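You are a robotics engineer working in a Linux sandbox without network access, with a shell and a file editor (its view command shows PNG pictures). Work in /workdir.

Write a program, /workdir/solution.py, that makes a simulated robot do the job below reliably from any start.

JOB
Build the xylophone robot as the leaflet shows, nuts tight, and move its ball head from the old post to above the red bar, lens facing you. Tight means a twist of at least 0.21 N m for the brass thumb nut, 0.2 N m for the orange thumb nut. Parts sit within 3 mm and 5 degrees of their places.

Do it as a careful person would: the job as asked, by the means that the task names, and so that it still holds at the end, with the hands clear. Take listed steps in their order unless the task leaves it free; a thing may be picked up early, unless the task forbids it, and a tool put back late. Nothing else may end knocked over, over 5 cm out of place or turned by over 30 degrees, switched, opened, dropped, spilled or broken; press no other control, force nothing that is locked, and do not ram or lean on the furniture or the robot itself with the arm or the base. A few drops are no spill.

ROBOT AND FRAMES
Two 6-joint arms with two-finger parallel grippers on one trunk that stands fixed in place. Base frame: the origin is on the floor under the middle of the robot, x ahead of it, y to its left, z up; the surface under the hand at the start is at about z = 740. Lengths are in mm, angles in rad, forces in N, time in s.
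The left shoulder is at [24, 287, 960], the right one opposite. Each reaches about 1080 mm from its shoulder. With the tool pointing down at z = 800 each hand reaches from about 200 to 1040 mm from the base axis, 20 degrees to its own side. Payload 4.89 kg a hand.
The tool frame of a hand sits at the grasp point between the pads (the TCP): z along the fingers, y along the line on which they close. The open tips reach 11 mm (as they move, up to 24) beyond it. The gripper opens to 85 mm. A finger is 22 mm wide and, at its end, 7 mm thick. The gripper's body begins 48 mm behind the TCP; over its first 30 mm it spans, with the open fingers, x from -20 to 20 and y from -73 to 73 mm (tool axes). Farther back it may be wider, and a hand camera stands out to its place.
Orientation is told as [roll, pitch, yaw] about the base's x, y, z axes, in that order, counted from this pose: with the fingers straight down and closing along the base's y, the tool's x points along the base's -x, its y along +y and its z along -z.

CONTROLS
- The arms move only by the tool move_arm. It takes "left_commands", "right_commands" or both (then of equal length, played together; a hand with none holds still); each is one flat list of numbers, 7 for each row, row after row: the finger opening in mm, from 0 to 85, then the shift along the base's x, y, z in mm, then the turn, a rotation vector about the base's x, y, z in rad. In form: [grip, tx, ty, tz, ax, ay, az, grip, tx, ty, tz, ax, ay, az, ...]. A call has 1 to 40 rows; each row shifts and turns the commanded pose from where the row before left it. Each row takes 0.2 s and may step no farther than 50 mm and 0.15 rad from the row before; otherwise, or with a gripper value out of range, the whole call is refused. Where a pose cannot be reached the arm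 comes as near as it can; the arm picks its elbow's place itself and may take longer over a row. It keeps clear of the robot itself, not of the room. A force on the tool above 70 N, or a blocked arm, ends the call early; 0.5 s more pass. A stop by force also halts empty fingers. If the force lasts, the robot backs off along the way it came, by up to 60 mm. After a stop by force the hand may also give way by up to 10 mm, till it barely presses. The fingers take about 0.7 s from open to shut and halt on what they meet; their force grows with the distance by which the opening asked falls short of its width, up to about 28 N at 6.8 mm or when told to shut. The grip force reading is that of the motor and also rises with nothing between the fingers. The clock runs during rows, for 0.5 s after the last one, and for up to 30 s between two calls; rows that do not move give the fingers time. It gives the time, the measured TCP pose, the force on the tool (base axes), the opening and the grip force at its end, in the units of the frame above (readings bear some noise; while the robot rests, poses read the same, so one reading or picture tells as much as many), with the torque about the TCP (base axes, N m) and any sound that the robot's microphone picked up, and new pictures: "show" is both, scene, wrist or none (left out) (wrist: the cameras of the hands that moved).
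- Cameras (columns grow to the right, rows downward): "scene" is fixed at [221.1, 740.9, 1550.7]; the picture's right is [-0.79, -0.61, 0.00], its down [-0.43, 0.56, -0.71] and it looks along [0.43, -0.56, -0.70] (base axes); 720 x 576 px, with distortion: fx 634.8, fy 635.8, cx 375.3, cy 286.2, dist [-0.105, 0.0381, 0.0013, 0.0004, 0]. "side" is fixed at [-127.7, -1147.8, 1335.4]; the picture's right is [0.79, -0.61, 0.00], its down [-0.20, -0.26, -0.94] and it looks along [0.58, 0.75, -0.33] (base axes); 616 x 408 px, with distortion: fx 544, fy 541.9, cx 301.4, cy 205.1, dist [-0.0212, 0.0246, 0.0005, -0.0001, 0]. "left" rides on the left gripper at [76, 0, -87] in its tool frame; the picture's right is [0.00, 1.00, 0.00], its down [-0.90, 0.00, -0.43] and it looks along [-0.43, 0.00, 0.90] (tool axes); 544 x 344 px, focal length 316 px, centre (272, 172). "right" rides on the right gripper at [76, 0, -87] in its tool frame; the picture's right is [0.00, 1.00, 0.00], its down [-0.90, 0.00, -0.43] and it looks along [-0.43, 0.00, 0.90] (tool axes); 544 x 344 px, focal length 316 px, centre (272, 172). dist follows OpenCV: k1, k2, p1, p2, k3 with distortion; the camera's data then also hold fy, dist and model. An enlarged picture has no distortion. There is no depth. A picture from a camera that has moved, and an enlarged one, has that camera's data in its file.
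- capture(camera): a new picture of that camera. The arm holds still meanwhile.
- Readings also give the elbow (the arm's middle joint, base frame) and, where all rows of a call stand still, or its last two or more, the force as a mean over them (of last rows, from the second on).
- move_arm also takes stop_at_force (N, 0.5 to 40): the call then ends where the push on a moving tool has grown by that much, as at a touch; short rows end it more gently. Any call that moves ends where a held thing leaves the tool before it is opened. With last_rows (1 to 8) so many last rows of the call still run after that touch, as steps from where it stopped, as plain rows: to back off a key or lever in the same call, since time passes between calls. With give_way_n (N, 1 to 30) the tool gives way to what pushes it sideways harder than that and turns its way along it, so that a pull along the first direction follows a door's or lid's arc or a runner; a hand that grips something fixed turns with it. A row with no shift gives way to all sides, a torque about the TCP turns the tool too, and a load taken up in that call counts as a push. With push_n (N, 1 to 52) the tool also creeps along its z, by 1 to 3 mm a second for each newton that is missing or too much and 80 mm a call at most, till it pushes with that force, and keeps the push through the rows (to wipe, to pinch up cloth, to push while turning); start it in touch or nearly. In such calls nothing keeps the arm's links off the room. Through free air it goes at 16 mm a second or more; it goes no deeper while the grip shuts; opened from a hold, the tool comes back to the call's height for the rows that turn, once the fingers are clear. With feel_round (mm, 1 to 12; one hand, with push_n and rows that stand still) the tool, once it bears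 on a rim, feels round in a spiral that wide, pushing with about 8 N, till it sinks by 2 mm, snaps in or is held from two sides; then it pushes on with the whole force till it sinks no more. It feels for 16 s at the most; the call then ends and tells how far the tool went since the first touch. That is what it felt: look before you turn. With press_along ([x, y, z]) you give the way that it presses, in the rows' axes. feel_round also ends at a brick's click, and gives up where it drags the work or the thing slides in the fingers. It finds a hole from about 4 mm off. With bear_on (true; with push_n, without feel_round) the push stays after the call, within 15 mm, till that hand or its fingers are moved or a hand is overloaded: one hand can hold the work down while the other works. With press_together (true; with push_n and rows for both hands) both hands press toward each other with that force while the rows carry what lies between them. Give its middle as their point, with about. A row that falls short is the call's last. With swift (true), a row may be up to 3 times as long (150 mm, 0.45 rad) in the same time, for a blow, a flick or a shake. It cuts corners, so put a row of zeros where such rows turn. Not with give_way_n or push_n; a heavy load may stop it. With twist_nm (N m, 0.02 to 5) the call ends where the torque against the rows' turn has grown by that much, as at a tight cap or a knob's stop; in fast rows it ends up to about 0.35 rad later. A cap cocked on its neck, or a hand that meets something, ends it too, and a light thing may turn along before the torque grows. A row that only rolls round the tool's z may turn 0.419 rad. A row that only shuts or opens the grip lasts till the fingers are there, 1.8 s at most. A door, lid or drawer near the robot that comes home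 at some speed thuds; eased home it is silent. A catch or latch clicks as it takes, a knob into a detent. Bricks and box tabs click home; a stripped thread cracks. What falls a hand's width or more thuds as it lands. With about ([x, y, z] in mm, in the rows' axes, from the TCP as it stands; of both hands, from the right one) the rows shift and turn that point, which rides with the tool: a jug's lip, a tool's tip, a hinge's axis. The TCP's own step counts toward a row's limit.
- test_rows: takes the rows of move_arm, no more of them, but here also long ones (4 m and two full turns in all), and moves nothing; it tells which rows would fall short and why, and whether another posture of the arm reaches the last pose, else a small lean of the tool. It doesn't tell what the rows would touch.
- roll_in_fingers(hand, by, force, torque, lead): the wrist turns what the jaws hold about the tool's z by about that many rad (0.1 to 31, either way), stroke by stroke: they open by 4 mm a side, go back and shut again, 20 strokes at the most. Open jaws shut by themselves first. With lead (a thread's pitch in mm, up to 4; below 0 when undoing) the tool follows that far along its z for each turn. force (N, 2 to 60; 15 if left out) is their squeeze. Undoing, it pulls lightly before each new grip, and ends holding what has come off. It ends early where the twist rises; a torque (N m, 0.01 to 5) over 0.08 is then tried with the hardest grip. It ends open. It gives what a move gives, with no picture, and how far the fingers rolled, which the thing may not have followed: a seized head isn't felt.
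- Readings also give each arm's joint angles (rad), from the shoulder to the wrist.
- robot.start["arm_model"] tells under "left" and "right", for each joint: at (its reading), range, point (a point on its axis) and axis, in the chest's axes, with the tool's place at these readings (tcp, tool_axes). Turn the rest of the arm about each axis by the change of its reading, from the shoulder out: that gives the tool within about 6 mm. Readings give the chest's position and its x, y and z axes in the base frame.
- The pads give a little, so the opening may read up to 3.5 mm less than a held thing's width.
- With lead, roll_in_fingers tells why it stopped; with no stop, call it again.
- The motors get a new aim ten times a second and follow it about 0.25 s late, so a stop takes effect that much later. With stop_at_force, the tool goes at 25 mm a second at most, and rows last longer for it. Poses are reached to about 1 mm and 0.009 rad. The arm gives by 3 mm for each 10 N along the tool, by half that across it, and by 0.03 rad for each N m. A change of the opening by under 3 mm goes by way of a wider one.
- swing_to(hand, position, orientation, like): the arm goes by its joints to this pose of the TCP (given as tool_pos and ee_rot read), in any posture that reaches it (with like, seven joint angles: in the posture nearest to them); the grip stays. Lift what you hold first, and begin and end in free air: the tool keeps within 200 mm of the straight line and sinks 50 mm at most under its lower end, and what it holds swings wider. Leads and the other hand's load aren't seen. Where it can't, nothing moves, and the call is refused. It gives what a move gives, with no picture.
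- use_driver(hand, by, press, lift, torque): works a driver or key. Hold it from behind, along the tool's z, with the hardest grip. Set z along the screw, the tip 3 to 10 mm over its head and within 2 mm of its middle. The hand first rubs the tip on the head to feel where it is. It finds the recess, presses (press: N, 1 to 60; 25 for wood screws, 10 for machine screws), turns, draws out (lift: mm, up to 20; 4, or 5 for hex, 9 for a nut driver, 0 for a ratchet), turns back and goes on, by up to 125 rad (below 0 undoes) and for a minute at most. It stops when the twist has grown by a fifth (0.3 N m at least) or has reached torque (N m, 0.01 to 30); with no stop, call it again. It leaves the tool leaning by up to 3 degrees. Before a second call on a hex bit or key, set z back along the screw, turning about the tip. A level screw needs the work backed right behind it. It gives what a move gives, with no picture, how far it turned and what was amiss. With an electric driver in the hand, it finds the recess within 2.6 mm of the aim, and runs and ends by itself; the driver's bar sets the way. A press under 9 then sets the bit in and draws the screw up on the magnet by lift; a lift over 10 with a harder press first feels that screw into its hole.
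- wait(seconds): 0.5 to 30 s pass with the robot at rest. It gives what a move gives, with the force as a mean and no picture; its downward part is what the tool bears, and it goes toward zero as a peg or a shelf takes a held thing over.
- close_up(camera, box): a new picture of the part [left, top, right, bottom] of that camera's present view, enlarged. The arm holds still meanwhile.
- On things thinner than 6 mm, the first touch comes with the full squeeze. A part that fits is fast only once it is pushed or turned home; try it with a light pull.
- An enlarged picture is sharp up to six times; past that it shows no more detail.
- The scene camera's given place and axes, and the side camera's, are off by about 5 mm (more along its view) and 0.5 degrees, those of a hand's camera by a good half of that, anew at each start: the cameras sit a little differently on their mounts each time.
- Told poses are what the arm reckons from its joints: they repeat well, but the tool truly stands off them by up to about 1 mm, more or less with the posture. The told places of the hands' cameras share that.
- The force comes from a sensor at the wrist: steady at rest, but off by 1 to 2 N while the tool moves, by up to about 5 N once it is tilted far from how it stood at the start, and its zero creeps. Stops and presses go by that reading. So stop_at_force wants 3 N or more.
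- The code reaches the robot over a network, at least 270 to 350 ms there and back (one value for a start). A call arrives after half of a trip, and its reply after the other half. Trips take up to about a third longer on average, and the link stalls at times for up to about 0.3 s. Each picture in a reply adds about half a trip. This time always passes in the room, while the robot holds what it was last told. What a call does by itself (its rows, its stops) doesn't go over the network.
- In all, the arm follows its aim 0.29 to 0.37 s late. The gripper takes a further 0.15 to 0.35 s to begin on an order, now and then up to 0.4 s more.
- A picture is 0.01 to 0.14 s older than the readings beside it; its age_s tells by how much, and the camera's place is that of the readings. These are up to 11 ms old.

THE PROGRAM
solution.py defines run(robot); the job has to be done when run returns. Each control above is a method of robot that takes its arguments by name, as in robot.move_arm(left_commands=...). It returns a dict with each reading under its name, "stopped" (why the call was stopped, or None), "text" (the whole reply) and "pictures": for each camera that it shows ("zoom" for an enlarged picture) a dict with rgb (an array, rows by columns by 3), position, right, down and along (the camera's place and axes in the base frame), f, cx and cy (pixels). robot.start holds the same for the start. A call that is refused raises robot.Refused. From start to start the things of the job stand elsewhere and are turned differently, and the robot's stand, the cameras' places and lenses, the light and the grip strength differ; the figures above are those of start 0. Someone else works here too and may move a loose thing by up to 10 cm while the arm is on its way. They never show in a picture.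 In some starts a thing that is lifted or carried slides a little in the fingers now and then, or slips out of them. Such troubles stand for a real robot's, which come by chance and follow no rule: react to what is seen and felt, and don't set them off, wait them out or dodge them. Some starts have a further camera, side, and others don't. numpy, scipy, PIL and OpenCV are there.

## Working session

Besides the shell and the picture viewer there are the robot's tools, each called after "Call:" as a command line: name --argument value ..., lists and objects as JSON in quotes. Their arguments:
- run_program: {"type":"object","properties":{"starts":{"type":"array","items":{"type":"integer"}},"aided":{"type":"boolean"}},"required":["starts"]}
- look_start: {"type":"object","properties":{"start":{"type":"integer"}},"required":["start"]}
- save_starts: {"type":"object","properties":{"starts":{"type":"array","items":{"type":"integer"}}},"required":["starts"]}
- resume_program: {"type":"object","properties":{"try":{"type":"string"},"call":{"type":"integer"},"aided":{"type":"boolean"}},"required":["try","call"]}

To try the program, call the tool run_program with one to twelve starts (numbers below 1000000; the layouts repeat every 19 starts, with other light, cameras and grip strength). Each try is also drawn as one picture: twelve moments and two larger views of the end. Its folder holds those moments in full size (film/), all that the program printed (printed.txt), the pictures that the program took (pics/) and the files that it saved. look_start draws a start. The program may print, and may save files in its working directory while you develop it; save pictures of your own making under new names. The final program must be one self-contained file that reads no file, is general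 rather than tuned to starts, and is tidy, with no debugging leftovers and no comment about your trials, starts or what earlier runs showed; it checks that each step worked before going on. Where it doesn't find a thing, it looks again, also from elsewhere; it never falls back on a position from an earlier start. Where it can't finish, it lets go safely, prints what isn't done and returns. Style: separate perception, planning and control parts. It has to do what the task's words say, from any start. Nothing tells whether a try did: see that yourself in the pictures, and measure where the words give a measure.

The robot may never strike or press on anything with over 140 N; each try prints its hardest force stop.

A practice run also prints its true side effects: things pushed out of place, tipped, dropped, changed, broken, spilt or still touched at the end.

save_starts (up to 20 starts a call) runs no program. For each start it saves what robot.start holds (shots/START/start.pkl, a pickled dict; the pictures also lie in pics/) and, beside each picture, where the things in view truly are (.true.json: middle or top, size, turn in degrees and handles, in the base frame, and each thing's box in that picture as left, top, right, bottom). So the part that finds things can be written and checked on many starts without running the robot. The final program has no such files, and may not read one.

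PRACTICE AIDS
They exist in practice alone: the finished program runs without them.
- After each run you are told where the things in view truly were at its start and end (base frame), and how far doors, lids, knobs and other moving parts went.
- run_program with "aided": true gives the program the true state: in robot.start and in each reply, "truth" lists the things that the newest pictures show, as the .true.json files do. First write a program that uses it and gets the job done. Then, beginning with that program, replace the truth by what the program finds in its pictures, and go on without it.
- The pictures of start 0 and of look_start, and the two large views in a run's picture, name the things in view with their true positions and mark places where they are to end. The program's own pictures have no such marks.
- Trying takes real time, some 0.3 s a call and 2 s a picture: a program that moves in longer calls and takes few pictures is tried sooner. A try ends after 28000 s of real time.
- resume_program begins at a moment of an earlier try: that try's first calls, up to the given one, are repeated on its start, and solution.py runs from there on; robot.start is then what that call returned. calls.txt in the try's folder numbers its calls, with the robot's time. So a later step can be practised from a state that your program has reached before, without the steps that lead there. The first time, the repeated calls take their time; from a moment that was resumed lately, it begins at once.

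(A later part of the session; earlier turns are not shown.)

```bash
cd /workdir; cat dev/src/5_planning.py
```

```text
# ======================================================================================
# Planning
# ======================================================================================

DOWN = np.diag([-1.0, 1.0, -1.0, 1.0])


def tool_pose(place, yaw=0.0, pitch=0.0):
    """At no yaw and pitch the fingers point down and the camera is on the robot's side."""
    return pose(place, yaw, pitch) @ DOWN


@functools.lru_cache(None)
def hand_skin(opening):
    return np.r_[fingers(opening).skin(4), HAND_BACK.skin(12)]


class Reach:
    """The poses that one arm can take."""

    def __init__(self, side, shoulder, scene):
        self.sign, self.shoulder, self.scene = (1 if side == "left" else -1), shoulder, scene

    def wrist(self, place, along):
        """The axis of the wrist's middle joint, and how far the arm is stretched."""
        point = place - 242 * along - self.shoulder
        offset = np.arcsin(133 / max(133, np.hypot(*point[:2])))
        azimuth = np.arctan2(point[1], point[0]) + self.sign * offset
        normal = np.array([-np.sin(azimuth), np.cos(azimuth), 0])
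        axis = unit(np.cross(normal, along))
        return axis, norm(point + 100 * axis - normal * (normal @ point))

    def roll(self, T):
        axis = self.wrist(T[:3, 3], T[:3, 2])[0]
        return np.arctan2(axis @ T[:3, 1], axis @ T[:3, 0])

    def allows(self, T, leeway=0.0):
        """Whether the pose is well within the joints' ranges, with the wrist clear of things."""
        axis, stretch = self.wrist(T[:3, 3], T[:3, 2])
        joint = T[:3, 3] - 242 * T[:3, 2] + 100 * axis
        room = 100 if joint[2] > 260 else min(joint[2], self.scene.gap(joint[None], enough=100))
        return (290 - 60 * leeway < stretch < 805 + 6 * leeway and room > 95 - 20 * leeway
                and abs(self.roll(T)) < 2.92 + 0.08 * leeway)

    def between(self, A, B, shares):
        """Poses on the straight way from A to B that keep the last joint within its range."""
        poses, rolls = [], (self.roll(A), self.roll(B))
        for share in shares:
            mixed = A + share * (B - A)
            place, along = mixed[:3, 3], unit(mixed[:3, 2])
            unrolled = from_axes(place, np.cross(along, self.wrist(place, along)[0]), along)
            poses.append(unrolled @ pose(yaw=-rolls[0] - share * (rolls[1] - rolls[0])))
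        return poses

    def steps(self, A, B, length, angle):
        """The way from A to B in steps of at most this length and angle."""
        count = int(max(norm(B[:3, 3] - A[:3, 3]) / length, norm(turn_between(A, B)) / angle)) + 1
        for _ in range(4):
            poses = self.between(A, B, np.arange(1, count + 1) / count)
            widest = max(norm(turn_between(*pair)) for pair in zip([A] + poses, poses))
            if widest <= angle:
                break
            count = int(count * min(4, widest / angle)) + 1
        return poses


class Scene:
    """All that is known to stand on the table."""

    def __init__(self):
        self.bodies = [Body("xylophone", np.eye(4), fixed=True)]
        self.clue = None  # where a part was last known to be that has gone missing

    def loose(self, kind=None):
        return [body for body in self.bodies if not body.fixed and kind in (None, body.kind)]

    def lose(self, body):
        """Forgets a part that is not as it seemed, so that it is looked for again."""
        if body in self.bodies:
            self.bodies.remove(body)
        self.clue = body.middle

    def gap(self, points, skip=(), enough=30.0):
        """The least distance from the points to any thing or to the wall behind the table."""
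        low, high = points.min(0), points.max(0)
        least = min(enough, TABLE[1, 0] + 25 - high[0])
        for body in self.bodies:
            shape, middle = body.shape, body.middle
            if body in skip or norm(middle - middle.clip(low, high)) > shape.radius + least:
                continue
            local = apply(inv(body.T), points)
            near = (abs(local - shape.middle) < np.ptp(shape.corners, axis=0) / 2 + enough).all(1)
            if near.any():
                least = min(least, shape.distance(local[near]).min())
        return least


def plan_route(scene, reach, skin, start, goal, margin=12.0):
    """Tool poses that lead from start to goal with the skin's points clear of everything.

    Longer ways go high enough to pass over loose parts that are not where they were seen.
    """
    def gap(T):
        points = apply(T, skin)
        return min(scene.gap(points), points[:, 2].min())

    known, ends = {}, [(T[:3, 3], gap(T) - 1.5) for T in (start, goal)]

    def needed(T):
        """The margin, or less near an end of the way that is closer to things itself."""
        return min(margin, *(there + max(0, norm(T[:3, 3] - place) - 60) / 4
                             + norm(T[:2, 3] - place[:2]) / 8 for place, there in ends))

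    def is_clear(A, B):
        key = A.tobytes() + B.tobytes()
        if key not in known:
            poses = reach.steps(A, B, 10, 0.08)
            known[key] = (all(reach.allows(T, leeway=1) for T in poses[len(poses) // 8:])
                          and all(gap(T) > needed(T) for T in poses[::-3] + poses))
        return known[key]

    def exits(T, height):
        """Ways from a pose up to a height, each with its drawback."""
        rise = max(0, height - T[2, 3])
        toward = unit((reach.shoulder - T[:3, 3]) * [1, 1, 0])
        ways = [(pull / 2, [shifted(T, rise * Z + pull * toward)]) for pull in (0, 70, 180)]
        if rise > 40:
            half = backed_off(T, rise / 2)
            ways += [(20 + pull / 2, [half, shifted(half, rise / 2 * Z + pull * toward)])
                     for pull in (0, 90)]
        return ways

    lowest, highest = sorted((start[2, 3], goal[2, 3]))
    if norm((goal - start)[:2, 3]) > 30:
        lowest = max(lowest, 68 - min((skin @ T[2, :3]).min() for T in (start, goal)))
        highest = max(lowest, highest)
    routes = []
    for height in [lowest, highest] + list(np.arange(highest + 25, 400, 35)):
        for (cost, up), (more, down) in itertools.product(exits(start, height), exits(goal, height)):
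            route = [start, *up, *down[::-1], goal]
            length = sum(norm(B[:3, 3] - A[:3, 3]) for A, B in zip(route, route[1:]))
            routes.append((length + height + cost + more, route))
    for _, route in sorted(routes, key=lambda entry: entry[0]):
        legs = [(A, B) for A, B in zip(route, route[1:]) if not np.allclose(A, B)]
        if all(is_clear(*leg) for leg in legs):
            return [leg[1] for leg in legs]
    return None


def viewpoints(scene, reach, skin, target, distance, yaw=0.0, pitch=0.0, row=120):
    """Free tool poses, the nearest to the wished one first, that show target in a picture row."""
    ray = unit(np.array([0, (row - PICTURE[1] / 2) / FOCAL, 1]))
    in_tool = apply(CAMERA_MOUNT, distance * ray)
    changes = grid(span(3.0, 0.5), span(0.6, 0.15))
    for more_yaw, more_pitch in sorted(changes, key=lambda c: abs(c[0]) + 2.5 * abs(c[1])):
        T = tool_pose(target, yaw + more_yaw, pitch + more_pitch) @ pose(-in_tool)
        points = apply(T, skin)
        if reach.allows(T) and min(scene.gap(points), points[:, 2].min()) > 20:
            yield T


HOVER = 65  # how far back from its grasp the hand stops to look
Grasp = namedtuple("Grasp", "cost tool width opening")
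Plan = namedtuple("Plan", "cost arm body grasp goal is_final")


def backed_off(tool, by):
    return shifted(tool, -by * tool[:3, 2])


def lean_of(tool):
    return np.arccos(np.clip(-tool[2, 2], -1, 1))


def strain(reach, tool):
    stretch = reach.wrist(tool[:3, 3], tool[:3, 2])[1]
    return stretch / 300 + max(0, stretch - 760, 400 - stretch) / 25 + 0.3 * abs(reach.roll(tool))


def hand_gap(scene, tool, opening, skip):
    """The least distance of the hand from the table and from all things but one."""
    points = apply(tool, hand_skin(opening))
    return scene.gap(points, [skip], 12) if points[:, 2].min() > 1.5 else -1.0


def nip_poses(body, nip, leans, offsets):
    """Tool poses that hold a body at a nip, each with its drawback."""
    across, point = body.T[:3, :3] @ nip.axis, apply(body.T, nip.point)
    if abs(across[2]) > 0.55:
        return
    for y, lean, dip, offset in itertools.product((across, -across), leans, (7, 4, 2), offsets):
        cos, sin = np.cos(lean), np.sin(lean)
        aside = (11 - dip / (cos + abs(sin))) * np.clip(lean / 0.5, -1, 1) + offset
        if abs(aside) < 8.5:
            behind_tip = (dip - 11 * abs(sin) + aside * sin) / cos
            in_tool = np.array([-aside, 0, fingertip(nip.width) - max(behind_tip, 2)])
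            upright = from_axes(point, y, unit(y * y[2] - Z))
            cost = nip.cost + 4 * abs(lean) + 8 * abs(y[2]) + (7 - dip) ** 2 / 3 + abs(offset) / 2
            yield upright @ pose(pitch=lean) @ pose(-in_tool), cost


def plan_grasps(scene, arm, body, leans=(0,), offsets=(0,)):
    """The grasps of a body that an arm can reach and come down to, the best first."""
    grasps, reach, now = [], arm.reach, arm.tool
    for nip in KIT[body.kind].nips:
        for tool, cost in nip_poses(body, nip, leans, offsets):
            if not (reach.allows(tool) and reach.allows(backed_off(tool, HOVER))):
                continue
            cost += strain(reach, tool) + 0.4 * norm(turn_between(now, tool))
            for play in (14, 7):
                opening = int(min(85, nip.width + play))
                gap = hand_gap(scene, tool, opening, body)
                if gap > 1.5:
                    gap = min(gap, *(hand_gap(scene, backed_off(tool, by), opening, body)
                                     for by in (15, 35, HOVER)))
                own = apply(inv(body.T) @ tool, hand_skin(opening))
                if gap > 1.5 and body.shape.distance(own).min() > 1.5:
                    tightness = max(0, 9 - gap) ** 2 / 12 + (14 - play) / 5
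                    grasps.append(Grasp(cost + tightness, tool, nip.width, opening))
                if gap > 9:
                    break
    return sorted(grasps, key=lambda grasp: grasp.cost)


def can_put(scene, reach, body, tool, width, way, entry):
    """Whether the hand can bring a body to this pose of the tool, let go and leave."""
    poses = tool, shifted(tool, -(entry + 12) * way), backed_off(tool, HOVER)
    return (all(reach.allows(T) for T in poses)
            and all(hand_gap(scene, T, int(width + 8), body) > 1 for T in poses))


def spins(kind, goal):
    return [goal] if KIT[kind].repeats else [goal @ pose(yaw=yaw) for yaw in span(PI, PI / 12)]


def plan_fitting(scene, arm, body, step, goal, *freedom):
    """The best way for an arm to take an upright body straight to its goal."""
    options, reach = [], arm.reach
    for grasp in plan_grasps(scene, arm, body, *freedom)[:60] if body.T[2, 2] > 0.95 else []:
        for spun in spins(body.kind, goal):
            tool = spun @ inv(body.T) @ grasp.tool
            if lean_of(tool) < step.lean - 0.02 and reach.allows(tool):
                cost = grasp.cost + strain(reach, tool) + 1 + tool[0, 0]
                options.append((Plan(cost, arm, body, grasp, spun, True), tool))
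    for plan, tool in sorted(options, key=lambda option: option[0].cost):
        if can_put(scene, reach, body, tool, plan.grasp.width, step.way, step.entry):
            return plan
    return None


def free_spots(scene, reach, body):
    """Open places in front of the xylophone that an arm reaches with ease, the roomiest first."""
    spots = at_height(grid(np.arange(-390, -230, 30.0), np.arange(-330, 480, 30.0)), 0)
    spots = spots[[330 < reach.wrist(spot + 30 * Z, -Z)[1] < 720 for spot in spots]]
    room = np.array([scene.gap(spot[None] + 5 * Z, [body], 110) for spot in spots])
    detour = norm(spots - body.middle, axis=1) + norm(spots - (0, 60, 0), axis=1)
    return spots[np.argsort(detour / 30 - room)][:4]


def plan_setting_down(scene, arm, body, held, width, spots, liked):
    """Where to set down a body that is at this pose in the tool, turned as like liked as can be."""
    across, reach, options = held[1, :3], arm.reach, []
    sides = [(Z, 0)] + [(up, 15) for up in (X, -X, Y, -Y)] + [(-Z, 30)]
    if body.kind == "mallet":
        sides = [(unit(Z - MALLET_SLOPE * X), 0)]
    elif not KIT[body.kind].repeats and abs(across[2]) < 0.5:
        sides = [(Z, 0), (np.cross(across, Z), 15), (np.cross(Z, across), 15), (-Z, 30)]
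    for up, cost in sides:
        if abs(up @ across) > 0.2 or norm(up) < 0.9:
            continue
        level = unit(across - up * (up @ across))
        for k, spot in enumerate(spots):
            for yaw in span(PI, PI / 4)[1:]:
                goal = resting_on(body.shape, spot, yaw, level, unit(up))
                tool = goal @ inv(held)
                if lean_of(tool) < 1.1 and reach.allows(tool):
                    turn = 0.5 * KIT[body.kind].repeats * norm(turn_between(liked, goal))
                    options.append((cost + k + turn + strain(reach, tool) + 2 * lean_of(tool), goal))
    for cost, goal in sorted(options, key=lambda option: option[0]):
        if can_put(scene, reach, body, goal @ inv(held), width, -Z, 0):
            return cost, goal
    return None


def plan_regrasp(scene, arm, body, goal):
    """The best way for an arm to take a body to an open place, and to right it if it lies."""
    plans, spots = [], free_spots(scene, arm.reach, body)
    upright = body.T[2, 2] > 0.9
    freedom = (span(0.6, 0.15), span(5, 5)) if upright else (span(1.05, 0.15),)
    for grasp in plan_grasps(scene, arm, body, *freedom)[:8 if upright else 120]:
        if plans and grasp.cost > min(plan.cost for plan in plans):
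            break
        held = inv(grasp.tool) @ body.T
        found = plan_setting_down(scene, arm, body, held, grasp.width, spots, goal)
        if found:
            no_gain = 40 * (found[1][2, 2] < min(0.9, body.T[2, 2] + 0.5))
            cost = 4 + grasp.cost + found[0] + no_gain
            plans.append(Plan(cost, arm, body, grasp, found[1], False))
    return min(plans, key=lambda plan: plan.cost, default=None)


def plan_taking(scene, arms, bodies, step, goal):
    """Which of the bodies to take for a step, with which arm, how, and where to."""
    def rank(plan):
        nearness = norm(plan.body.middle - plan.arm.tool[:3, 3]) / 60
        return plan.cost + min(nearness, 4) + 40 * max(0, 0.55 - plan.body.sureness)

    def is_poor(plans):
        return not any(plan and plan.grasp.cost < 7 for plan in plans)

    pairs = list(itertools.product(arms, bodies))
    plans = [plan_regrasp(scene, arm, body, goal) for arm, body in pairs if body.askew]
    if any(plans):
        return min(filter(None, plans), key=rank)
    plans = [plan_fitting(scene, *pair, step, goal) for pair in pairs]
    if is_poor(plans) and not step.thread:
        plans += [plan_fitting(scene, *pair, step, goal, span(0.3, 0.15), span(5, 5))
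                  for pair in pairs]
    if is_poor(plans):
        plans += [plan_regrasp(scene, *pair, goal) for pair in pairs]
    return min(filter(None, plans), key=rank, default=None)


def plan_step(scene, arms, step, goal):
    """Parts that lie askew go first, by way of the open table, where their pose is certain."""
    bodies = scene.loose(step.kind)
    return (plan_taking(scene, arms, [body for body in bodies if body.askew], step, goal)
            or plan_taking(scene, arms, [body for body in bodies if not body.askew], step, goal))
```

```bash
cd /workdir; cat dev/src/6_control.py dev/src/7_job.py
```

```text
# ======================================================================================
# Control
# ======================================================================================

PUSH = 9  # N; a part slides in the fingers when it is pushed much harder
GIVE = 0.3  # mm that the arm gives along the tool for each N


class Setback(Exception):
    """A step did not work out; it may be tried again."""


class Arm:
    """One arm with its gripper and camera, commanded in the bench frame."""

    def __init__(self, robot, side, scene):
        self.robot, self.side, self.scene = robot, side, scene
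        self.reply = robot.start
        self.frame = np.eye(4)  # the bench frame, as this arm finds it in the robot's frame
        self.mount = np.eye(4)  # how the camera truly sits, from where it is told to
        self.bias = np.zeros(3)  # from the tool's reading to where the camera's data put it
        self.aim = self.sensed()  # the commanded pose, in the robot's frame
        self.grip = float(self.opening)
        self.load = None  # the held Body, with its pose in the tool's frame
        self.width = 0  # the opening at which it was gripped
        self.parked = False

    def read(self, name):
        return np.array(self.reply[f"{self.side}_{name}"], float)

    def sensed(self):
        return pose(self.read("tool_pos") + self.bias, *self.read("ee_rot")[::-1]) @ DOWN

    @property
    def tool(self):
        return inv(self.frame) @ self.sensed()

    @property
    def force(self):
        return self.read("contact_force") @ self.frame[:3, :3]

    @property
    def reach(self):
        start = self.robot.start
        shoulder = np.add(start["chest position"], start["arm_model"][self.side]["point"][0])
        return Reach(self.side, apply(inv(self.frame), shoulder), self.scene)

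    @property
    def opening(self):
        return int(np.clip(round(float(self.read("gripper_width"))), 0, 85))

    @property
    def skin(self):
        held = [apply(self.load.T, self.load.shape.skin(4))] if self.load else []
        return np.concatenate([hand_skin(max(self.opening, int(self.grip)))] + held)

    def play(self, poses, **options):
        """Moves through the poses, one row each; tells why the move was stopped, if it was."""
        self.parked, before = False, self.tool
        for first in range(0, len(poses), 40):
            path = [self.aim] + [self.frame @ T for T in poses[first:first + 40]]
            rows = [float(number) for A, B in zip(path, path[1:])
                    for number in (self.grip, *(B - A)[:3, 3], *turn_between(A, B))]
            self.reply = self.robot.move_arm(**{f"{self.side}_commands": rows}, **options)
            stopped = self.reply["stopped"]
            self.aim = self.sensed() if stopped or "push_n" in options else path[-1]
            if self.load and (self.opening < 0.7 * self.width or "left the" in str(stopped)):
                self.give_up_load(before)
            if stopped:
                return stopped
        return None

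    def give_up_load(self, before):
        """Notes where the held part was lost, on the way from an earlier pose of the tool."""
        kind, self.load = self.load.kind, None
        back = (before - self.tool)[:3, 3]
        self.scene.clue = self.tool[:3, 3] + back * min(0.5, 130 / (norm(back) + 1))
        self.set_grip(min(85, self.width + 8))
        raise Setback(f"the {kind} slipped out of the fingers")

    def move(self, *goals, step=42, **options):
        poses = [inv(self.frame) @ self.aim]
        for goal in goals:
            poses += self.reach.steps(poses[-1], goal, step, 0.12) + [goal]
        return self.play(poses[1:-1], **options)

    def stand(self, rows, **options):
        return self.play([inv(self.frame) @ self.aim] * rows, **options)

        self.grip = float(opening)
        self.stand(3)

    def travel(self, goal):
        self.settle()
        for margin in (12, 4):
            route = plan_route(self.scene, self.reach, self.skin, self.tool, goal, margin)
            if route is not None:
                break
        else:
            raise Setback("there is no free way for the hand")
        stopped = self.move(*route, step=26 if self.load else 42) if route else None
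        if stopped:
            raise Setback(f"the arm was stopped on its way ({stopped})")

    def park(self):
        if not self.parked:
            self.travel(inv(self.frame) @ tool_pose((430, 620 * self.reach.sign, 1120)))
        self.parked = True

    def view_of(self, picture, skip=()):
        told = inv(self.frame) @ told_pose(picture)
        tool = told @ inv(CAMERA_MOUNT)
        blockers = [(fingers(self.opening), tool)]
        blockers += [(body.shape, body.T) for body in self.scene.bodies
                     if body.fixed and body not in skip]
        if self.load and self.load not in skip:
            blockers.append((self.load.shape, tool @ self.load.T))
        return View(picture, told @ self.mount, tool, blockers)

    def picture(self, at=None, radius=None):
        """The camera's whole view, or an enlargement of what is within a radius of a point."""
        if at is None:
            picture = self.robot.capture(camera=self.side)["pictures"][self.side]
        else:
            local = apply(inv(self.tool @ CAMERA_MOUNT), at)
            depth = max(local[2], 30)
            half = PICTURE / 2 * np.clip(2 * radius * FOCAL / depth / PICTURE[1], 1 / 6, 0.999)
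            middle = np.clip(PICTURE / 2 + FOCAL * local[:2] / depth, half, PICTURE - half)
            box = [float(edge) for edge in np.r_[middle - half, middle + half]]
            picture = self.robot.close_up(camera=self.side, box=box)["pictures"]["zoom"]
        self.bias += (told_pose(picture) @ inv(CAMERA_MOUNT) - self.sensed())[:3, 3] / 2
        return picture

    def settle(self):
        """In free air, takes the pose that the tool has come to as the commanded one."""
        self.aim = shifted(self.aim, (self.sensed() - self.aim)[:3, 3])
        if norm(turn_between(self.aim, self.sensed())) > 0.008:
            self.aim = self.sensed()

    def face(self, target, distance, **wishes):
        """Takes the camera to where it has the target in view, and gives its picture."""
        options = viewpoints(self.scene, self.reach, self.skin, target, distance, **wishes)
        for T in itertools.islice(options, 4):
            if plan_route(self.scene, self.reach, self.skin, self.tool, T) is not None:
                self.travel(T)
                return self.picture()
        raise Setback("there is no place to look from")

    def register(self, picture):
        """Takes up the small error that the arm has in its present posture."""
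        base = self.scene.bodies[0]
        fit = refine(base.shape, base.T, [self.view_of(picture, [base])], (1, 1, 0.4, 0, 0, 0),
                     reaches=(2, 1.2, 0.7))
        if fit.support > 0.5 and fit.seen > 80:
            self.frame = self.frame @ fit.T

    def check_load(self):
        """Measures how the held part sits in the fingers now."""
        load = self.load
        picture = self.picture(apply(self.tool, load.middle), load.shape.radius + 12)
        fit = fit_in_hand(load, self.view_of(picture, [load]), self.opening)
        if fit.support > 0.5:
            load.T = fit.T
        return fit.support > 0.5

    def take(self, body, grasp):
        """Comes down on a part from above its grasp, grips it and lifts it."""
        self.grip = float(grasp.opening)
        top = apply(body.T, body.shape.corners)[:, 2].max()
        above = np.clip(top + 30 - grasp.tool[2, 3], 15, HOVER)
        self.move(backed_off(grasp.tool, above))
        self.settle()
        if self.move(grasp.tool, step=5, stop_at_force=5):
            if norm((self.tool - grasp.tool)[:3, 3]) > 2.5:
                self.move(backed_off(grasp.tool, HOVER))
                self.scene.lose(body)
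                raise Setback(f"the fingers met something on the way to the {body.kind}")
            self.move(backed_off(self.tool, 1.5))
        self.set_grip(0)
        if abs(self.opening - grasp.width) > 3.5:
            self.set_grip(grasp.opening)
            self.move(backed_off(grasp.tool, HOVER))
            self.scene.lose(body)
            raise Setback(f"the fingers did not close on the {body.kind}")
        self.scene.bodies.remove(body)
        self.load, self.width = Body(body.kind, inv(self.tool) @ body.T), self.opening
        self.load.T[1, 3] = (inv(grasp.tool) @ body.T)[1, 3]
        if body.thread:
            self.roll(-1, body.thread, torque=2 * body.thread.torque)
            self.set_grip(0)
        free = shifted(self.tool if body.thread else grasp.tool, body.exit)
        self.move(free, backed_off(free, 25), step=15)

    def let_go(self):
        """Opens the fingers and draws them back; gives the part as it was left."""
        body, self.load = Body(self.load.kind, self.tool @ self.load.T), None
        self.scene.bodies.append(body)
        self.set_grip(self.opening + 8)
        self.move(backed_off(self.tool, 20), backed_off(self.tool, HOVER), step=20)
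        return body

    def lower(self):
        """Lowers the held part, if any, until it touches, and lets go; gives it as it was left."""
        if not self.load:
            return None
        height = apply(self.tool @ self.load.T, self.load.shape.corners)[:, 2].min()
        self.settle()
        self.move(shifted(self.tool, -(height + 4) * Z), step=3, stop_at_force=3)
        return self.let_go()

    def set_down(self, goal):
        """Puts the held part on the table."""
        self.travel(shifted(goal @ inv(self.load.T), 30 * Z))
        self.check_load()
        self.move(shifted(goal @ inv(self.load.T), 15 * Z))
        self.lower().T = goal

    def press(self, way, left_to_go, **options):
        """Pushes the held part on along a way for as long as it goes, and eases off again."""
        way_for_robot = [float(x) for x in self.frame[:3, :3] @ way]
        for _ in range(4):
            before = left_to_go()
            self.stand(8, push_n=PUSH, press_along=way_for_robot, **options)
            if before - left_to_go() < 4 or left_to_go() < -1.5 or "feel_round" in options:
                break
        give = GIVE * (0.5 + 0.5 * abs(way @ self.tool[:3, 2]))
        self.move(shifted(self.tool, -(PUSH - 2) * give * way))
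        self.aim = self.sensed()

    def insert(self, step, goal):
        """Feels the held part into its place, or else draws it out again; tells if it went in."""
        def standing_out():
            return (goal - self.tool @ self.load.T)[:3, 3] @ way

        def draw_out(clearance):
            self.move(shifted(self.tool, (standing_out() - step.entry - clearance) * way), step=5)

        enough = step.entry - 2.5 if step.thread else 2.5
        tool, way = goal @ inv(self.load.T), step.way
        is_level = way[2] == 0
        self.settle()
        # A level push that misses its hole would tip the carriage over, so the hole is felt for.
        for rise in (0, 2, -2, 4, -4) if is_level else (0,):
            self.move(shifted(tool, rise * Z - (step.entry + 4) * way), step=10)
            self.move(shifted(tool, rise * Z + 2 * way), step=4 - is_level, stop_at_force=4)
            if not is_level or standing_out() < step.entry - 8:
                break
            draw_out(4)
        else:
            return False
        if standing_out() > 0.5:
            self.press(way, standing_out, give_way_n=1.5)
        if standing_out() > enough and not is_level:
            self.press(way, standing_out, feel_round=3)
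            self.press(way, standing_out, give_way_n=1.5)
        self.check_load()
        if -3 < standing_out() < enough:
            return True
        draw_out(14)
        return False

    def roll(self, sense, thread, **options):
        """Turns a nut along its thread until something stops it; tells what did."""
        for _ in range(6):
            self.reply = self.robot.roll_in_fingers(
                hand=self.side, by=31 * sense, lead=thread.pitch * sense, **options)
            if self.reply["stopped"]:
                break
        self.aim = self.sensed()
        return str(self.reply["stopped"])

    def tighten(self, thread):
        """Turns the held nut down and leaves it; tells whether it took the torque."""
        self.load = None
        stopped = self.roll(1, thread, torque=thread.torque)
        self.grip = float(self.opening)
        self.move(backed_off(self.tool, HOVER), step=20)
        return "torque asked for" in stopped


# ======================================================================================
# The job
# ======================================================================================

SURVEY = {
    "left": [(40, 90), (150, 450), (-70, 450), (-290, 430), (-290, 60)],
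    "right": [(40, -20), (150, -310), (-70, -310), (-290, -290)],
}
CALIBRATION = [(400, 0, 0), (215, 0, 0), (225, 1.4, 0), (225, 0, 0.35), (225, -1.4, 0),
               (225, 0, -0.45)]  # distance, yaw and pitch


class Builder:
    def __init__(self, robot):
        self.robot, self.scene = robot, Scene()
        self.arms = [Arm(robot, side, self.scene) for side in ("left", "right")]
        self.built = {"xylophone": self.scene.bodies[0]}

    def use(self, arm):
        """Gets the other arm out of this one's way."""
        for other in self.arms:
            if other is not arm:
                other.park()
        return arm

    def find_bench(self):
        """A first guess of where the xylophone stands, by its red bar."""
        pictures = [self.robot.start["pictures"][arm.side] for arm in self.arms]
        places = [(arm, x, y * arm.reach.sign) for x in (520, 680, 400) for y in (130, 350)
                  for arm in self.arms]
        while pictures or places:
            if not pictures:
                arm, x, y = places.pop(0)
                arm.move(tool_pose((x, y, 1130)))
                pictures.append(arm.picture())
            picture = pictures.pop()
            frame = find_red_bar(View(picture, told_pose(picture), None, []), 740)
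            if frame is not None:
                return frame
        raise Setback("the xylophone is not to be seen")

    def calibrate_arm(self, arm):
        target = np.array([-40, 85 + 55 * arm.reach.sign, 40])
        for nearer in (0, 20):
            views = [arm.view_of(arm.face(target, distance - nearer, yaw=yaw, pitch=pitch),
                                 self.scene.bodies[:1]) for distance, yaw, pitch in CALIBRATION]
            arm.frame, arm.mount, support = calibrate(views, arm.frame, arm.mount)
            if support > 0.65:
                return
        raise Setback("the pictures do not fit the xylophone")

    def overview(self, arm, **wishes):
        return [(arm, self.use(arm).face(np.r_[place, 0], 430, **wishes))
                for place in SURVEY[arm.side]]

    def get_to_know_the_table(self):
        frame = self.find_bench()
        head, leaflet = Body("head", HEAD_AT_START, True), Body("leaflet", pose((60, 60, 0)), True)
        self.scene.bodies += [head, leaflet]
        shots = []
        for arm in self.arms:
            arm.frame = frame
        for arm in self.arms[::-1]:
            self.use(arm).set_grip(85)
            self.calibrate_arm(arm)
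            shots += self.overview(arm)
        views = [arm.view_of(picture, [head, leaflet]) for arm, picture in shots]
        leaflet.T = find_leaflet([views[0], views[len(SURVEY["right"])]]).T
        head.T = follow(head, views, 3, PI).T
        review(self.scene, [arm.view_of(picture) for arm, picture in shots], table_points(3))

    def look_at(self, place, distance, turn=0.0):
        """Views of a place from three sides."""
        arm = self.use(min(self.arms, key=lambda arm: norm(arm.reach.shoulder - place)))
        return [arm.view_of(arm.face(place, distance, yaw=yaw + turn, pitch=pitch))
                for yaw, pitch in ((-1.2, -0.3), (0, 0.3), (1.2, -0.3))]

    def bear_out(self, guess, turn):
        """Takes a close look at what may be a fallen part, and adds it to the scene if it is."""
        views = self.look_at(guess.middle, 220, turn)
        spots = spots_around(guess.middle, 8 + guess.shape.radius / 3)
        found = find_fallen(self.scene, ways_to_lie(guess.kind), views, spots)
        if found and found[0].sureness > 0.45:
            found[0].examined = True
            self.scene.bodies.append(found[0])
            return True
        return False

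    def search(self, kind, turn):
        """Looks for a missing part, first where it was last, and then all over the table."""
        clue, self.scene.clue, ruled_out = self.scene.clue, None, []
        rests = ways_to_lie(kind)
        for place in [None] if clue is None else [clue * [1, 1, 0], None]:
            if place is None:
                shots = [shot for arm in self.arms for shot in self.overview(arm, yaw=turn)]
                views, near = [arm.view_of(picture) for arm, picture in shots], table_points(3)
            else:
                views, near = self.look_at(place, 380, turn), spots_around(place, 200)
            level = [rest for rest in rests if is_level(*rest)]
            for some, spots, least in ((level, table_points(3), 0.38), (rests, near, 0.25)):
                for guess in find_fallen(self.scene, some, views, spots)[:3]:
                    if guess.sureness > least and not any(overlap(guess, x) for x in ruled_out):
                        if self.bear_out(guess, turn):
                            return
                        ruled_out.append(guess)

    def goal_of(self, step):
        """The step's place, moved along with the play that its parent has taken up."""
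        play = self.built[step.parent].T @ inv(PLACES[step.parent])
        return shifted(step.place, apply(play, step.place[:3, 3]) - step.place[:3, 3])

    def pick_up(self, step):
        """Takes a part for the step once a look from just above it has borne the plan out."""
        looked_at = None
        for _ in range(8):
            plan = plan_step(self.scene, self.arms, step, self.goal_of(step))
            if plan is None:
                raise Setback(f"no {step.kind} is seen that the hands can take")
            arm, body, hover = self.use(plan.arm), plan.body, backed_off(plan.grasp.tool, HOVER)
            if (looked_at is body and norm((hover - arm.tool)[:3, 3]) < 25
                    and norm(turn_between(hover, arm.tool)) < 0.4):
                arm.take(body, plan.grasp)
                return plan
            arm.grip, looked_at = float(plan.grasp.opening), body
            arm.travel(hover)
            review(self.scene, [arm.view_of(arm.picture())], spots_around(body.middle, 110))
            if body not in self.scene.bodies or (body.sureness < 0.55 and not body.examined):
                self.scene.lose(body)
                raise Setback(f"the {step.kind} is not as it was seen")
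        raise Setback(f"no firm plan is found for the {step.kind}")

    def remeasure(self, body, arm, picture):
        """Takes up the play that a built part has on its seat."""
        fit = refine(body.shape, body.T, [arm.view_of(picture, [body])],
                     (0.3, 0.3, 0, 0, 0, 0.015), body.T, (3, 2, 1.2, 0.7, 0.5))
        if fit.support > 0.6:
            body.T = fit.T

    def fit_part(self, step, plan):
        """Takes the held part to its place and puts it in."""
        arm, spin = plan.arm, inv(self.goal_of(step)) @ plan.goal
        for _ in range(4):
            tool = self.goal_of(step) @ spin @ inv(arm.load.T)
            arm.travel(shifted(tool, -(step.entry + 14) * step.way))
            picture = arm.picture()
            arm.register(picture)
            if step.parent != "xylophone":
                self.remeasure(self.built[step.parent], arm, picture)
            goal = self.goal_of(step) @ spin
            if not arm.check_load():
                break
            tool = goal @ inv(arm.load.T)
            if lean_of(tool) > step.lean:
                break
            if not can_put(self.scene, arm.reach, None, tool, arm.opening, step.way, step.entry):
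                break
            if arm.insert(step, goal):
                return goal
        raise Setback(f"the {step.name} did not go in")

    def confirm(self, step, arm, goal, is_fast):
        """Looks whether the part that the hand has left sits in its place."""
        body, views = Body(step.kind, goal, fixed=True), []
        self.scene.bodies.append(body)
        for tolerance, yaw, pitch in ((1.5, None, None), (2.2, -0.6, -0.45), (2.8, 0.9, -0.3)):
            if views:
                arm.face(body.middle, 210, yaw=yaw, pitch=pitch)
            arm.register(arm.picture())
            views.append(arm.view_of(arm.picture(body.middle, body.shape.radius + 15), [body]))
            fit = fit_in_place(step.kind, goal, step.way, views)
            fit = fit._replace(T=likeliest_twin(step.kind, fit.T, views))
            if (is_fast and fit.support > 0.55 and norm((fit.T - goal)[:3, 3]) < tolerance
                    and norm(turn_between(goal, fit.T)) < 0.07):
                body.T = shifted(fit.T, (goal - fit.T)[2, 3] * Z)
                self.built[step.name] = body
                return
        if fit.support > 0.55:
            body.T, body.fixed, body.askew, body.thread = fit.T, False, True, step.thread
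            body.exit = ((goal - fit.T)[:3, 3] @ step.way - step.entry - 6) * step.way
            raise Setback(f"the {step.name} is not fast in its place")
        self.scene.lose(body)
        raise Setback(f"the {step.name} is not seen in its place")

    def clear_hand(self, arm):
        """Sets down whatever the hand holds."""
        if arm.load:
            body = Body(arm.load.kind, arm.tool @ arm.load.T)
            found = plan_setting_down(self.scene, arm, body, arm.load.T, arm.opening,
                                      free_spots(self.scene, arm.reach, body), body.T)
            if found:
                arm.set_down(found[1])
            else:
                self.scene.lose(arm.lower())

    def attempt(self, step):
        plan = self.pick_up(step)
        arm = plan.arm
        if not plan.is_final:
            return arm.set_down(plan.goal)
        goal = self.fit_part(step, plan)
        if step.thread:
            return self.confirm(step, arm, goal, arm.tighten(step.thread))
        self.scene.bodies.remove(arm.let_go())
        return self.confirm(step, arm, goal, True)

    def do(self, step):
        for body in self.scene.bodies:
            if body.kind == step.kind and body not in self.built.values():
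                body.fixed = False
        for number in range(10):
            try:
                for arm in self.arms:
                    self.clear_hand(arm)
                if sum(body.kind == step.kind for body in self.scene.bodies) < KIT[step.kind].count:
                    self.search(step.kind, 0.4 * ((number + 1) % 3 - 1))
                self.attempt(step)
            except Setback as setback:
                print(setback)
            if step.name in self.built:
                return
        raise Setback(f"giving up on the {step.name}")

    def withdraw(self):
        """Lets go of whatever is held, and takes both hands away."""
        for arm in sorted(self.arms, key=lambda arm: arm.parked):
            for action in (self.clear_hand, Arm.lower, Arm.park):
                try:
                    action(arm)
                except (Setback, self.robot.Refused) as trouble:
                    print(trouble)


def run(robot):
    builder = Builder(robot)
    try:
        builder.get_to_know_the_table()
        for step in STEPS:
            builder.do(step)
    except (Setback, robot.Refused) as trouble:
        print(trouble)
    builder.withdraw()
    undone = [step.name for step in STEPS if step.name not in builder.built]
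    print("not done: " + ", ".join(undone) if undone else "the xylophone robot is built")
```

```bash
cd /workdir; cat dev/src/3_perception.py
```

```text
# ======================================================================================
# Perception
# ======================================================================================

HEADINGS = 8  # edge directions told apart
Fit = namedtuple("Fit", "T support seen")


def told_pose(picture):
    axes = np.column_stack([picture[name] for name in ("right", "down", "along")])
    return nudge(np.r_[picture["position"], Rotation.from_matrix(axes).as_rotvec()])


def heading_of(normals):
    return np.round(np.arctan2(normals[:, 1], normals[:, 0]) * HEADINGS / PI).astype(int) % HEADINGS


@functools.lru_cache(None)
def table_points(step):
    return at_height(grid(*(np.arange(low, high, step) for low, high in TABLE.T)), 0)


class View:
    """A picture, the pose of its camera, and the known shapes that may hide things in it."""

    def __init__(self, picture, camera, tool, blockers):
        self.rgb, self.camera, self.tool, self.blockers = picture["rgb"], camera, tool, blockers
        self.told = told_pose(picture)
        self.focal = picture["f"]
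        self.centre = np.array([picture["cx"], picture["cy"]]) - 0.5
        self.size = np.array(self.rgb.shape[1::-1])
        self.smooth = cv2.GaussianBlur(self.rgb.astype(np.float32), (0, 0), 0.7)
        self.grain = np.median(norm(np.diff(self.smooth, axis=1), axis=2))
        self.familiar = np.zeros((0, 3))  # rows, columns and headings of edges to overlook
        self._edge_maps, self._paint_maps, self._way_maps = {}, {}, {}

    @property
    def eye(self):
        return self.camera[:3, 3]

    def local(self, points):
        return (points - self.eye) @ self.camera[:3, :3]

    def project(self, points):
        local = self.local(points)
        return self.centre + self.focal * local[..., :2] / np.maximum(local[..., 2:], 1)

    def on_level(self, pixels, z):
        """Where the rays of these pixels meet the height z."""
        rays = at_height((pixels - self.centre) / self.focal, 1) @ self.camera[:3, :3].T
        return self.eye + rays * (z - self.eye[2]) / rays[:, 2:]

    def grain_size(self, point):
        """The width of a pixel at this point."""
        return max(self.local(point)[2], 1) / self.focal

    def depth(self):
        """For each pixel, how far it is to the nearest blocker."""
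        depth = np.full(self.size[::-1] // 2, 1e4, np.float32)
        pixels = grid(*(2 * np.arange(n) + 0.5 for n in depth.shape))[:, ::-1]
        rays = at_height((pixels - self.centre) / self.focal, 1).reshape(*depth.shape, 3)
        for shape, T in self.blockers:
            relative = inv(T) @ self.camera
            for hull, planes in zip(shape.solids, shape.faces):
                corners = self.project(apply(T, hull.points)) / 2
                low = np.clip(corners.min(0) - 1, 0, self.size // 2).astype(int)
                high = np.clip(corners.max(0) + 2, 0, self.size // 2).astype(int)
                window = np.s_[low[1]:high[1], low[0]:high[0]]
                gain = rays[window] @ (planes[:, :3] @ relative[:3, :3]).T + 1e-9
                crossing = -(planes[:, :3] @ relative[:3, 3] + planes[:, 3]) / gain
                enter = np.where(gain < 0, crossing, 0).max(2)
                hit = (enter > 0) & (enter < np.where(gain > 0, crossing, 1e4).min(2))
                depth[window] = np.where(hit, np.minimum(depth[window], enter), depth[window])
        return cv2.erode(depth, np.ones((3, 3)))

    def shows(self, points):
        pixels, distance = self.project(points), self.local(points)[:, 2]
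        inside = ((pixels > 3) & (pixels < self.size - 4)).all(1) & (distance > 30)
        u, v = (pixels.clip(0, self.size - 1) / 2).astype(int).T
        return inside & (distance < self.depth[v, u] + 2 + 6 * distance / self.focal)

    def outline(self, shape, T, step):
        """The edge points that this view shows of a shape, and their normals in the picture."""
        points, tangents = shape.outline(apply(inv(T), self.eye), step)
        placed = apply(T, points)
        along = self.project(placed + 0.1 * tangents @ T[:3, :3].T) - self.project(placed)
        shown = self.shows(placed)
        return points[shown], unit(along[shown] + 1e-9)[:, ::-1] * [1, -1]

    def overlook(self, things):
        """Makes this view blind to the edges of known shapes, given with their poses."""
        edges = [(apply(T, points), normals) for shape, T in things
                 for points, normals in [self.outline(shape, T, 1.0)]]
        points, normals = (np.concatenate(column) for column in zip(*edges))
        self.familiar = np.column_stack([self.project(points)[:, ::-1], heading_of(normals)])
        self._edge_maps = {}
        return self

    def edge_map(self, shrink):
        """For each heading, how edge-like each pixel of the shrunk picture is, from 0 to 1."""
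        if shrink not in self._edge_maps:
            image = cv2.GaussianBlur(self.smooth, (0, 0), 0.4 * shrink)[::shrink, ::shrink]
            image = np.log(image + 25)
            du, dv = (cv2.Sobel(image, -1, *order, scale=1 / 8) for order in ((1, 0), (0, 1)))
            slopes = np.array([norm(du * np.cos(a) + dv * np.sin(a), axis=2)
                               for a in np.arange(HEADINGS) * PI / HEADINGS], np.float32)
            floor = 1.5 * np.median(slopes)
            edges = (slopes - 1.5 * np.roll(slopes, HEADINGS // 2, 0) - floor).clip(0)
            edges /= edges + floor + 0.015
            familiar = (self.familiar / [shrink, shrink, 1]).round().astype(int)
            for down, right, turn in grid(*[range(-2, 3)] * 2, range(-1, 2)):
                rows, columns, headings = (familiar + [down, right, turn]).T
                edges[headings % HEADINGS, rows.clip(0, len(du) - 1),
                      columns.clip(0, len(du.T[0]) - 1)] = 0
            spread = [cv2.blur(cv2.dilate(layer, np.ones((3, 3))), (3, 3)) for layer in edges]
            self._edge_maps[shrink] = (np.array(spread) * 2 + edges) / 3
        return self._edge_maps[shrink]

    def pixels_of(self, points, shifts, shrink=1):
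        """Rows and columns, in the shrunk picture, of the points moved by each of the shifts."""
        x, y, z = (np.add.outer(a, b, dtype=np.float32) for a, b in
                   zip((shifts @ self.camera[:3, :3]).T, self.local(points).T))
        zoom, centre = np.float32(self.focal / shrink) / z, self.centre / shrink + 0.5
        last = (self.size - 1) // shrink
        return ((y * zoom + float(centre[1])).astype(int).clip(0, last[1]),
                (x * zoom + float(centre[0])).astype(int).clip(0, last[0]))

    def scores(self, shape, T, shifts, coarseness):
        """How well the picture's edges bear out a shape at T moved by each of the shifts."""
        points, normals = self.outline(shape, T, round(max(2, shape.radius / 10)))
        if len(points) < 12:
            return np.zeros(len(shifts))
        shrink = max(1, round(coarseness / 2 / self.grain_size(apply(T, shape.middle))))
        rows, columns = self.pixels_of(apply(T, points), shifts, shrink)
        return self.edge_map(shrink)[heading_of(normals), rows, columns].sum(1) / (len(points) + 6)

    def tint(self):
        """Each pixel's colour against the table's, in the terms of COLOURS."""
        red, green, blue = np.log(self.smooth + 8).transpose(2, 0, 1)
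        tint = np.dstack([red - green, blue - green, green])
        table = table_points(8)
        table = table[self.shows(table)]
        samples = tint[self.pixels_of(table, np.zeros((1, 3)))][0] if len(table) > 20 else tint[::8]
        samples = samples.reshape(-1, 3)
        bluest = samples[samples[:, 1] - samples[:, 0] >= np.median(samples[:, 1] - samples[:, 0])]
        return tint - np.median(bluest, axis=0)

    def paint(self, colours):
        """How well each pixel suits any of these colours, from 0 to 1."""
        if colours not in self._paint_maps:
            misses = [np.square(np.square((self.tint - np.float32(middle)) / np.float32(spread)))
                      for middle, spread in map(COLOURS.get, colours)]
            glare = (self.smooth.min(2) > 215) & ("pale" in colours or "steel" in colours)
            self._paint_maps[colours] = np.maximum(np.exp(-np.sum(misses, axis=3).min(0)), glare)
        return self._paint_maps[colours]

    def way_to_paint(self, kind, points):
        """How far each point is, across the view, from anything in the colour of a kind of part."""
        if kind not in self._way_maps:
            bare = np.all([self.paint(coat.colours) < 0.5 for coat in KIT[kind].coats], axis=0)
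            self._way_maps[kind] = cv2.distanceTransform(np.uint8(bare), cv2.DIST_L2, 3)
        pixels = self.pixels_of(points, np.zeros((1, 3)))
        return self._way_maps[kind][pixels][0] * self.local(points)[:, 2] / self.focal

    def colour_shares(self, kind, T, shifts):
        """How much of a part at T, moved by each of the shifts, is seen in its own colours.

        Its top counts for half, as its sides may be in deep shade.
        """
        toward = unit(self.eye - shifts.mean(0) - apply(T, SHAPES[kind].middle))
        points = SHAPES[kind].surface(T[2, :3], toward @ T[:3, :3])
        rows, columns = self.pixels_of(apply(T, points), shifts)
        depth = np.add.outer(shifts @ self.camera[:3, 2], self.local(apply(T, points))[:, 2])
        shown, shares = self.depth[rows // 2, columns // 2] > depth - 8, np.ones(len(shifts))
        for colours, low, high in KIT[kind].coats:
            coated = (low < points[:, 2]) & (points[:, 2] < high)
            if coated.sum() > 4:
                suiting = (self.paint(colours)[rows, columns] * shown) @ coated
                shares = np.minimum(shares, suiting / (1.0 * shown @ coated).clip(0.8 * coated.sum()))
        return shares

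    def nearest_edges(self, pixels, normals, reach):
        """For each pixel, the offset along its normal of the likeliest edge, or nan."""
        steps = span(reach + 1.5, 0.5)
        tangents = normals[:, ::-1] * [1, -1]
        profile = 0
        for side in (-1.5, 0, 1.5):
            spots = (pixels + side * tangents)[:, None] + steps[:, None] * normals[:, None]
            profile += cv2.remap(self.smooth, spots.astype(np.float32), None, cv2.INTER_CUBIC,
                                 borderMode=cv2.BORDER_REPLICATE) / 3
        slope = norm(profile[:, 2:] - profile[:, :-2], axis=2)
        before, here, after, steps = slope[:, :-2], slope[:, 1:-1], slope[:, 2:], steps[2:-2]
        peaks = (here > before) & (here >= after) & (here > 1.5 + 1.5 * self.grain)
        merit = np.where(peaks, np.sqrt(here) * np.exp(-0.5 * (steps / reach) ** 2), 0)
        best = np.arange(len(pixels)), merit.argmax(1)
        bend = np.minimum(before[best] - 2 * here[best] + after[best], -1e-6)
        offsets = steps[best[1]] + 0.25 * (before[best] - after[best]) / bend
        return np.where(merit[best] > 0, offsets, np.nan)

    def matches(self, shape, T, reach):
        """Model points with the picture's edge points and normals, found within reach mm."""
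        size = self.grain_size(apply(T, shape.middle))
        points, normals = self.outline(shape, T, 1.0 if size < 0.6 else 2.0)
        if not len(points):
            return points, normals, normals, 0
        pixels = self.project(apply(T, points))
        offsets = self.nearest_edges(pixels, normals, max(1.5, reach / size))
        found = np.isfinite(offsets)
        edges = pixels + offsets[:, None] * normals
        return points[found], edges[found], normals[found], len(points)


def refine(shape, T, views, slack, pivot=None, reaches=(2, 1.2, 0.7, 0.5)):
    """Pulls a pose onto the pictures' edges.

    slack tells how far it may be off along and about the axes of pivot, by default its middle.
    """
    start, free = T, np.flatnonzero(slack)
    stiffness = 1 / np.array(slack, float)[free] ** 2
    change, support, seen = np.zeros(6), 0, 0
    pivot = pose(apply(T, shape.middle)) if pivot is None else pivot
    for reach in reaches:
        matches = [view.matches(shape, T, reach) for view in views]
        seen = sum(match[3] for match in matches)
        for _ in range(3):
            system, pull, support = np.diag(stiffness), stiffness * change[free], 0
            for view, (points, edges, normals, _) in zip(views, matches):
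                placed = apply(T, points)
                local, size = view.local(placed), view.grain_size(apply(T, shape.middle))
                errors = ((view.project(placed) - edges) * normals).sum(1)
                slope = np.column_stack([normals, -(normals * local[:, :2]).sum(1) / local[:, 2]])
                slope = (slope * view.focal / local[:, 2:]) @ view.camera[:3, :3].T @ pivot[:3, :3]
                arms = apply(inv(pivot), placed) - change[:3]
                jacobian = np.column_stack([slope, np.cross(arms, slope)])[:, free]
                weights = 1 / (1 + (errors / max(0.5, reach / size / 3)) ** 2)
                weights *= 100 / (len(points) + 30) / (1 + (0.15 / size) ** 2)
                system += jacobian.T @ (weights[:, None] * jacobian)
                pull += jacobian.T @ (weights * errors)
                support += (abs(errors) < max(0.8, 0.45 / size)).sum()
            change[free] -= np.linalg.solve(system, pull)
            T = pivot @ nudge(change) @ inv(pivot) @ start
    return Fit(T, support / (seen + 5), seen)


def best_of(shape, views, poses, shifts, coarseness):
    """The pose and shift, of those given, that the views bear out best."""
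    table = np.array([sum(view.scores(shape, T, shifts, coarseness) for view in views)
                      for T in poses])
    row, column = np.unravel_index(table.argmax(), table.shape)
    return shifted(poses[row], shifts[column])


def turned(shape, T, axis, angles):
    """The poses of a shape turned about its middle."""
    pivot = pose(apply(T, shape.middle))
    return [pivot @ nudge(np.r_[0, 0, 0, angle * axis]) @ inv(pivot) @ T for angle in angles]


def find_red_bar(view, table_height):
    """A first guess of the bench frame, from a view that is placed in the robot's frame."""
    red, green, blue = view.smooth.transpose(2, 0, 1)
    for ratio in (1.9, 1.7, 2.2):
        mask = (red > ratio * green) & (green < 1.4 * blue + 8)
        if not mask.any():
            continue
        mask &= red > 0.65 * np.percentile(red[mask], 85)
        labels = cv2.connectedComponents(mask.astype(np.uint8))[1]
        for label in np.flatnonzero(np.bincount(labels.ravel())[1:] > 150) + 1:
            points = view.on_level(np.argwhere(labels == label)[:, ::-1], table_height + RED_BAR[2])
            variances, axes = np.linalg.eigh(np.cov(points[:, :2].T))
            width, length = np.sqrt(12 * variances.clip(0))
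            if 23 < width < 31 and 94 < length < 108:
                yaw = np.arctan(axes[1, 1] / axes[0, 1])
                return pose(points.mean(0), yaw) @ pose(-RED_BAR)
    return None


def calibrate(views, frame, mount):
    """The bench frame and the camera's error on its mount that best explain views of the base."""
    shape = SHAPES["xylophone"]

    def place_cameras(x):
        new_frame, new_mount = frame @ pose(x[:3], x[3] / 200), mount @ nudge(x[4:10] / scale)
        for view, jitter in zip(views, x[10:].reshape(-1, 3)):
            view.camera = shifted(inv(new_frame) @ view.told @ new_mount, jitter)
        return new_frame, new_mount

    def errors(x):
        place_cameras(x)
        misses = [((view.project(points) - edges) * normals).sum(1)
                  for view, (points, edges, normals, _) in zip(views, matches)]
        robust = np.arcsinh(np.concatenate(misses) / 0.3)
        return np.r_[0.25 * robust, x[:10] / 5, x[10:] / 0.3]

    scale, x = np.array([1, 1, 1, 300, 300, 300]), np.zeros(10 + 3 * len(views))
    place_cameras(x)
    poses = []
    for view in views:
        T = best_of(shape, [view], [np.eye(4)], grid(span(7, 1), span(7, 1), [0]), 1.5)
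        poses.append(refine(shape, T, [view], (3, 3, 3, 0.01, 0.01, 0.02), None, (3, 2, 1, 0.5)).T)
    for _ in range(2):
        matches = [view.matches(shape, T, 0.7) for view, T in zip(views, poses)]
        x = least_squares(errors, x, method="lm").x
        frame_and_mount, poses = place_cameras(x), [np.eye(4)] * len(views)
    support = refine(shape, np.eye(4), views, [0.01] * 3 + [0] * 3, reaches=[0.7]).support
    return (*frame_and_mount, support)
```

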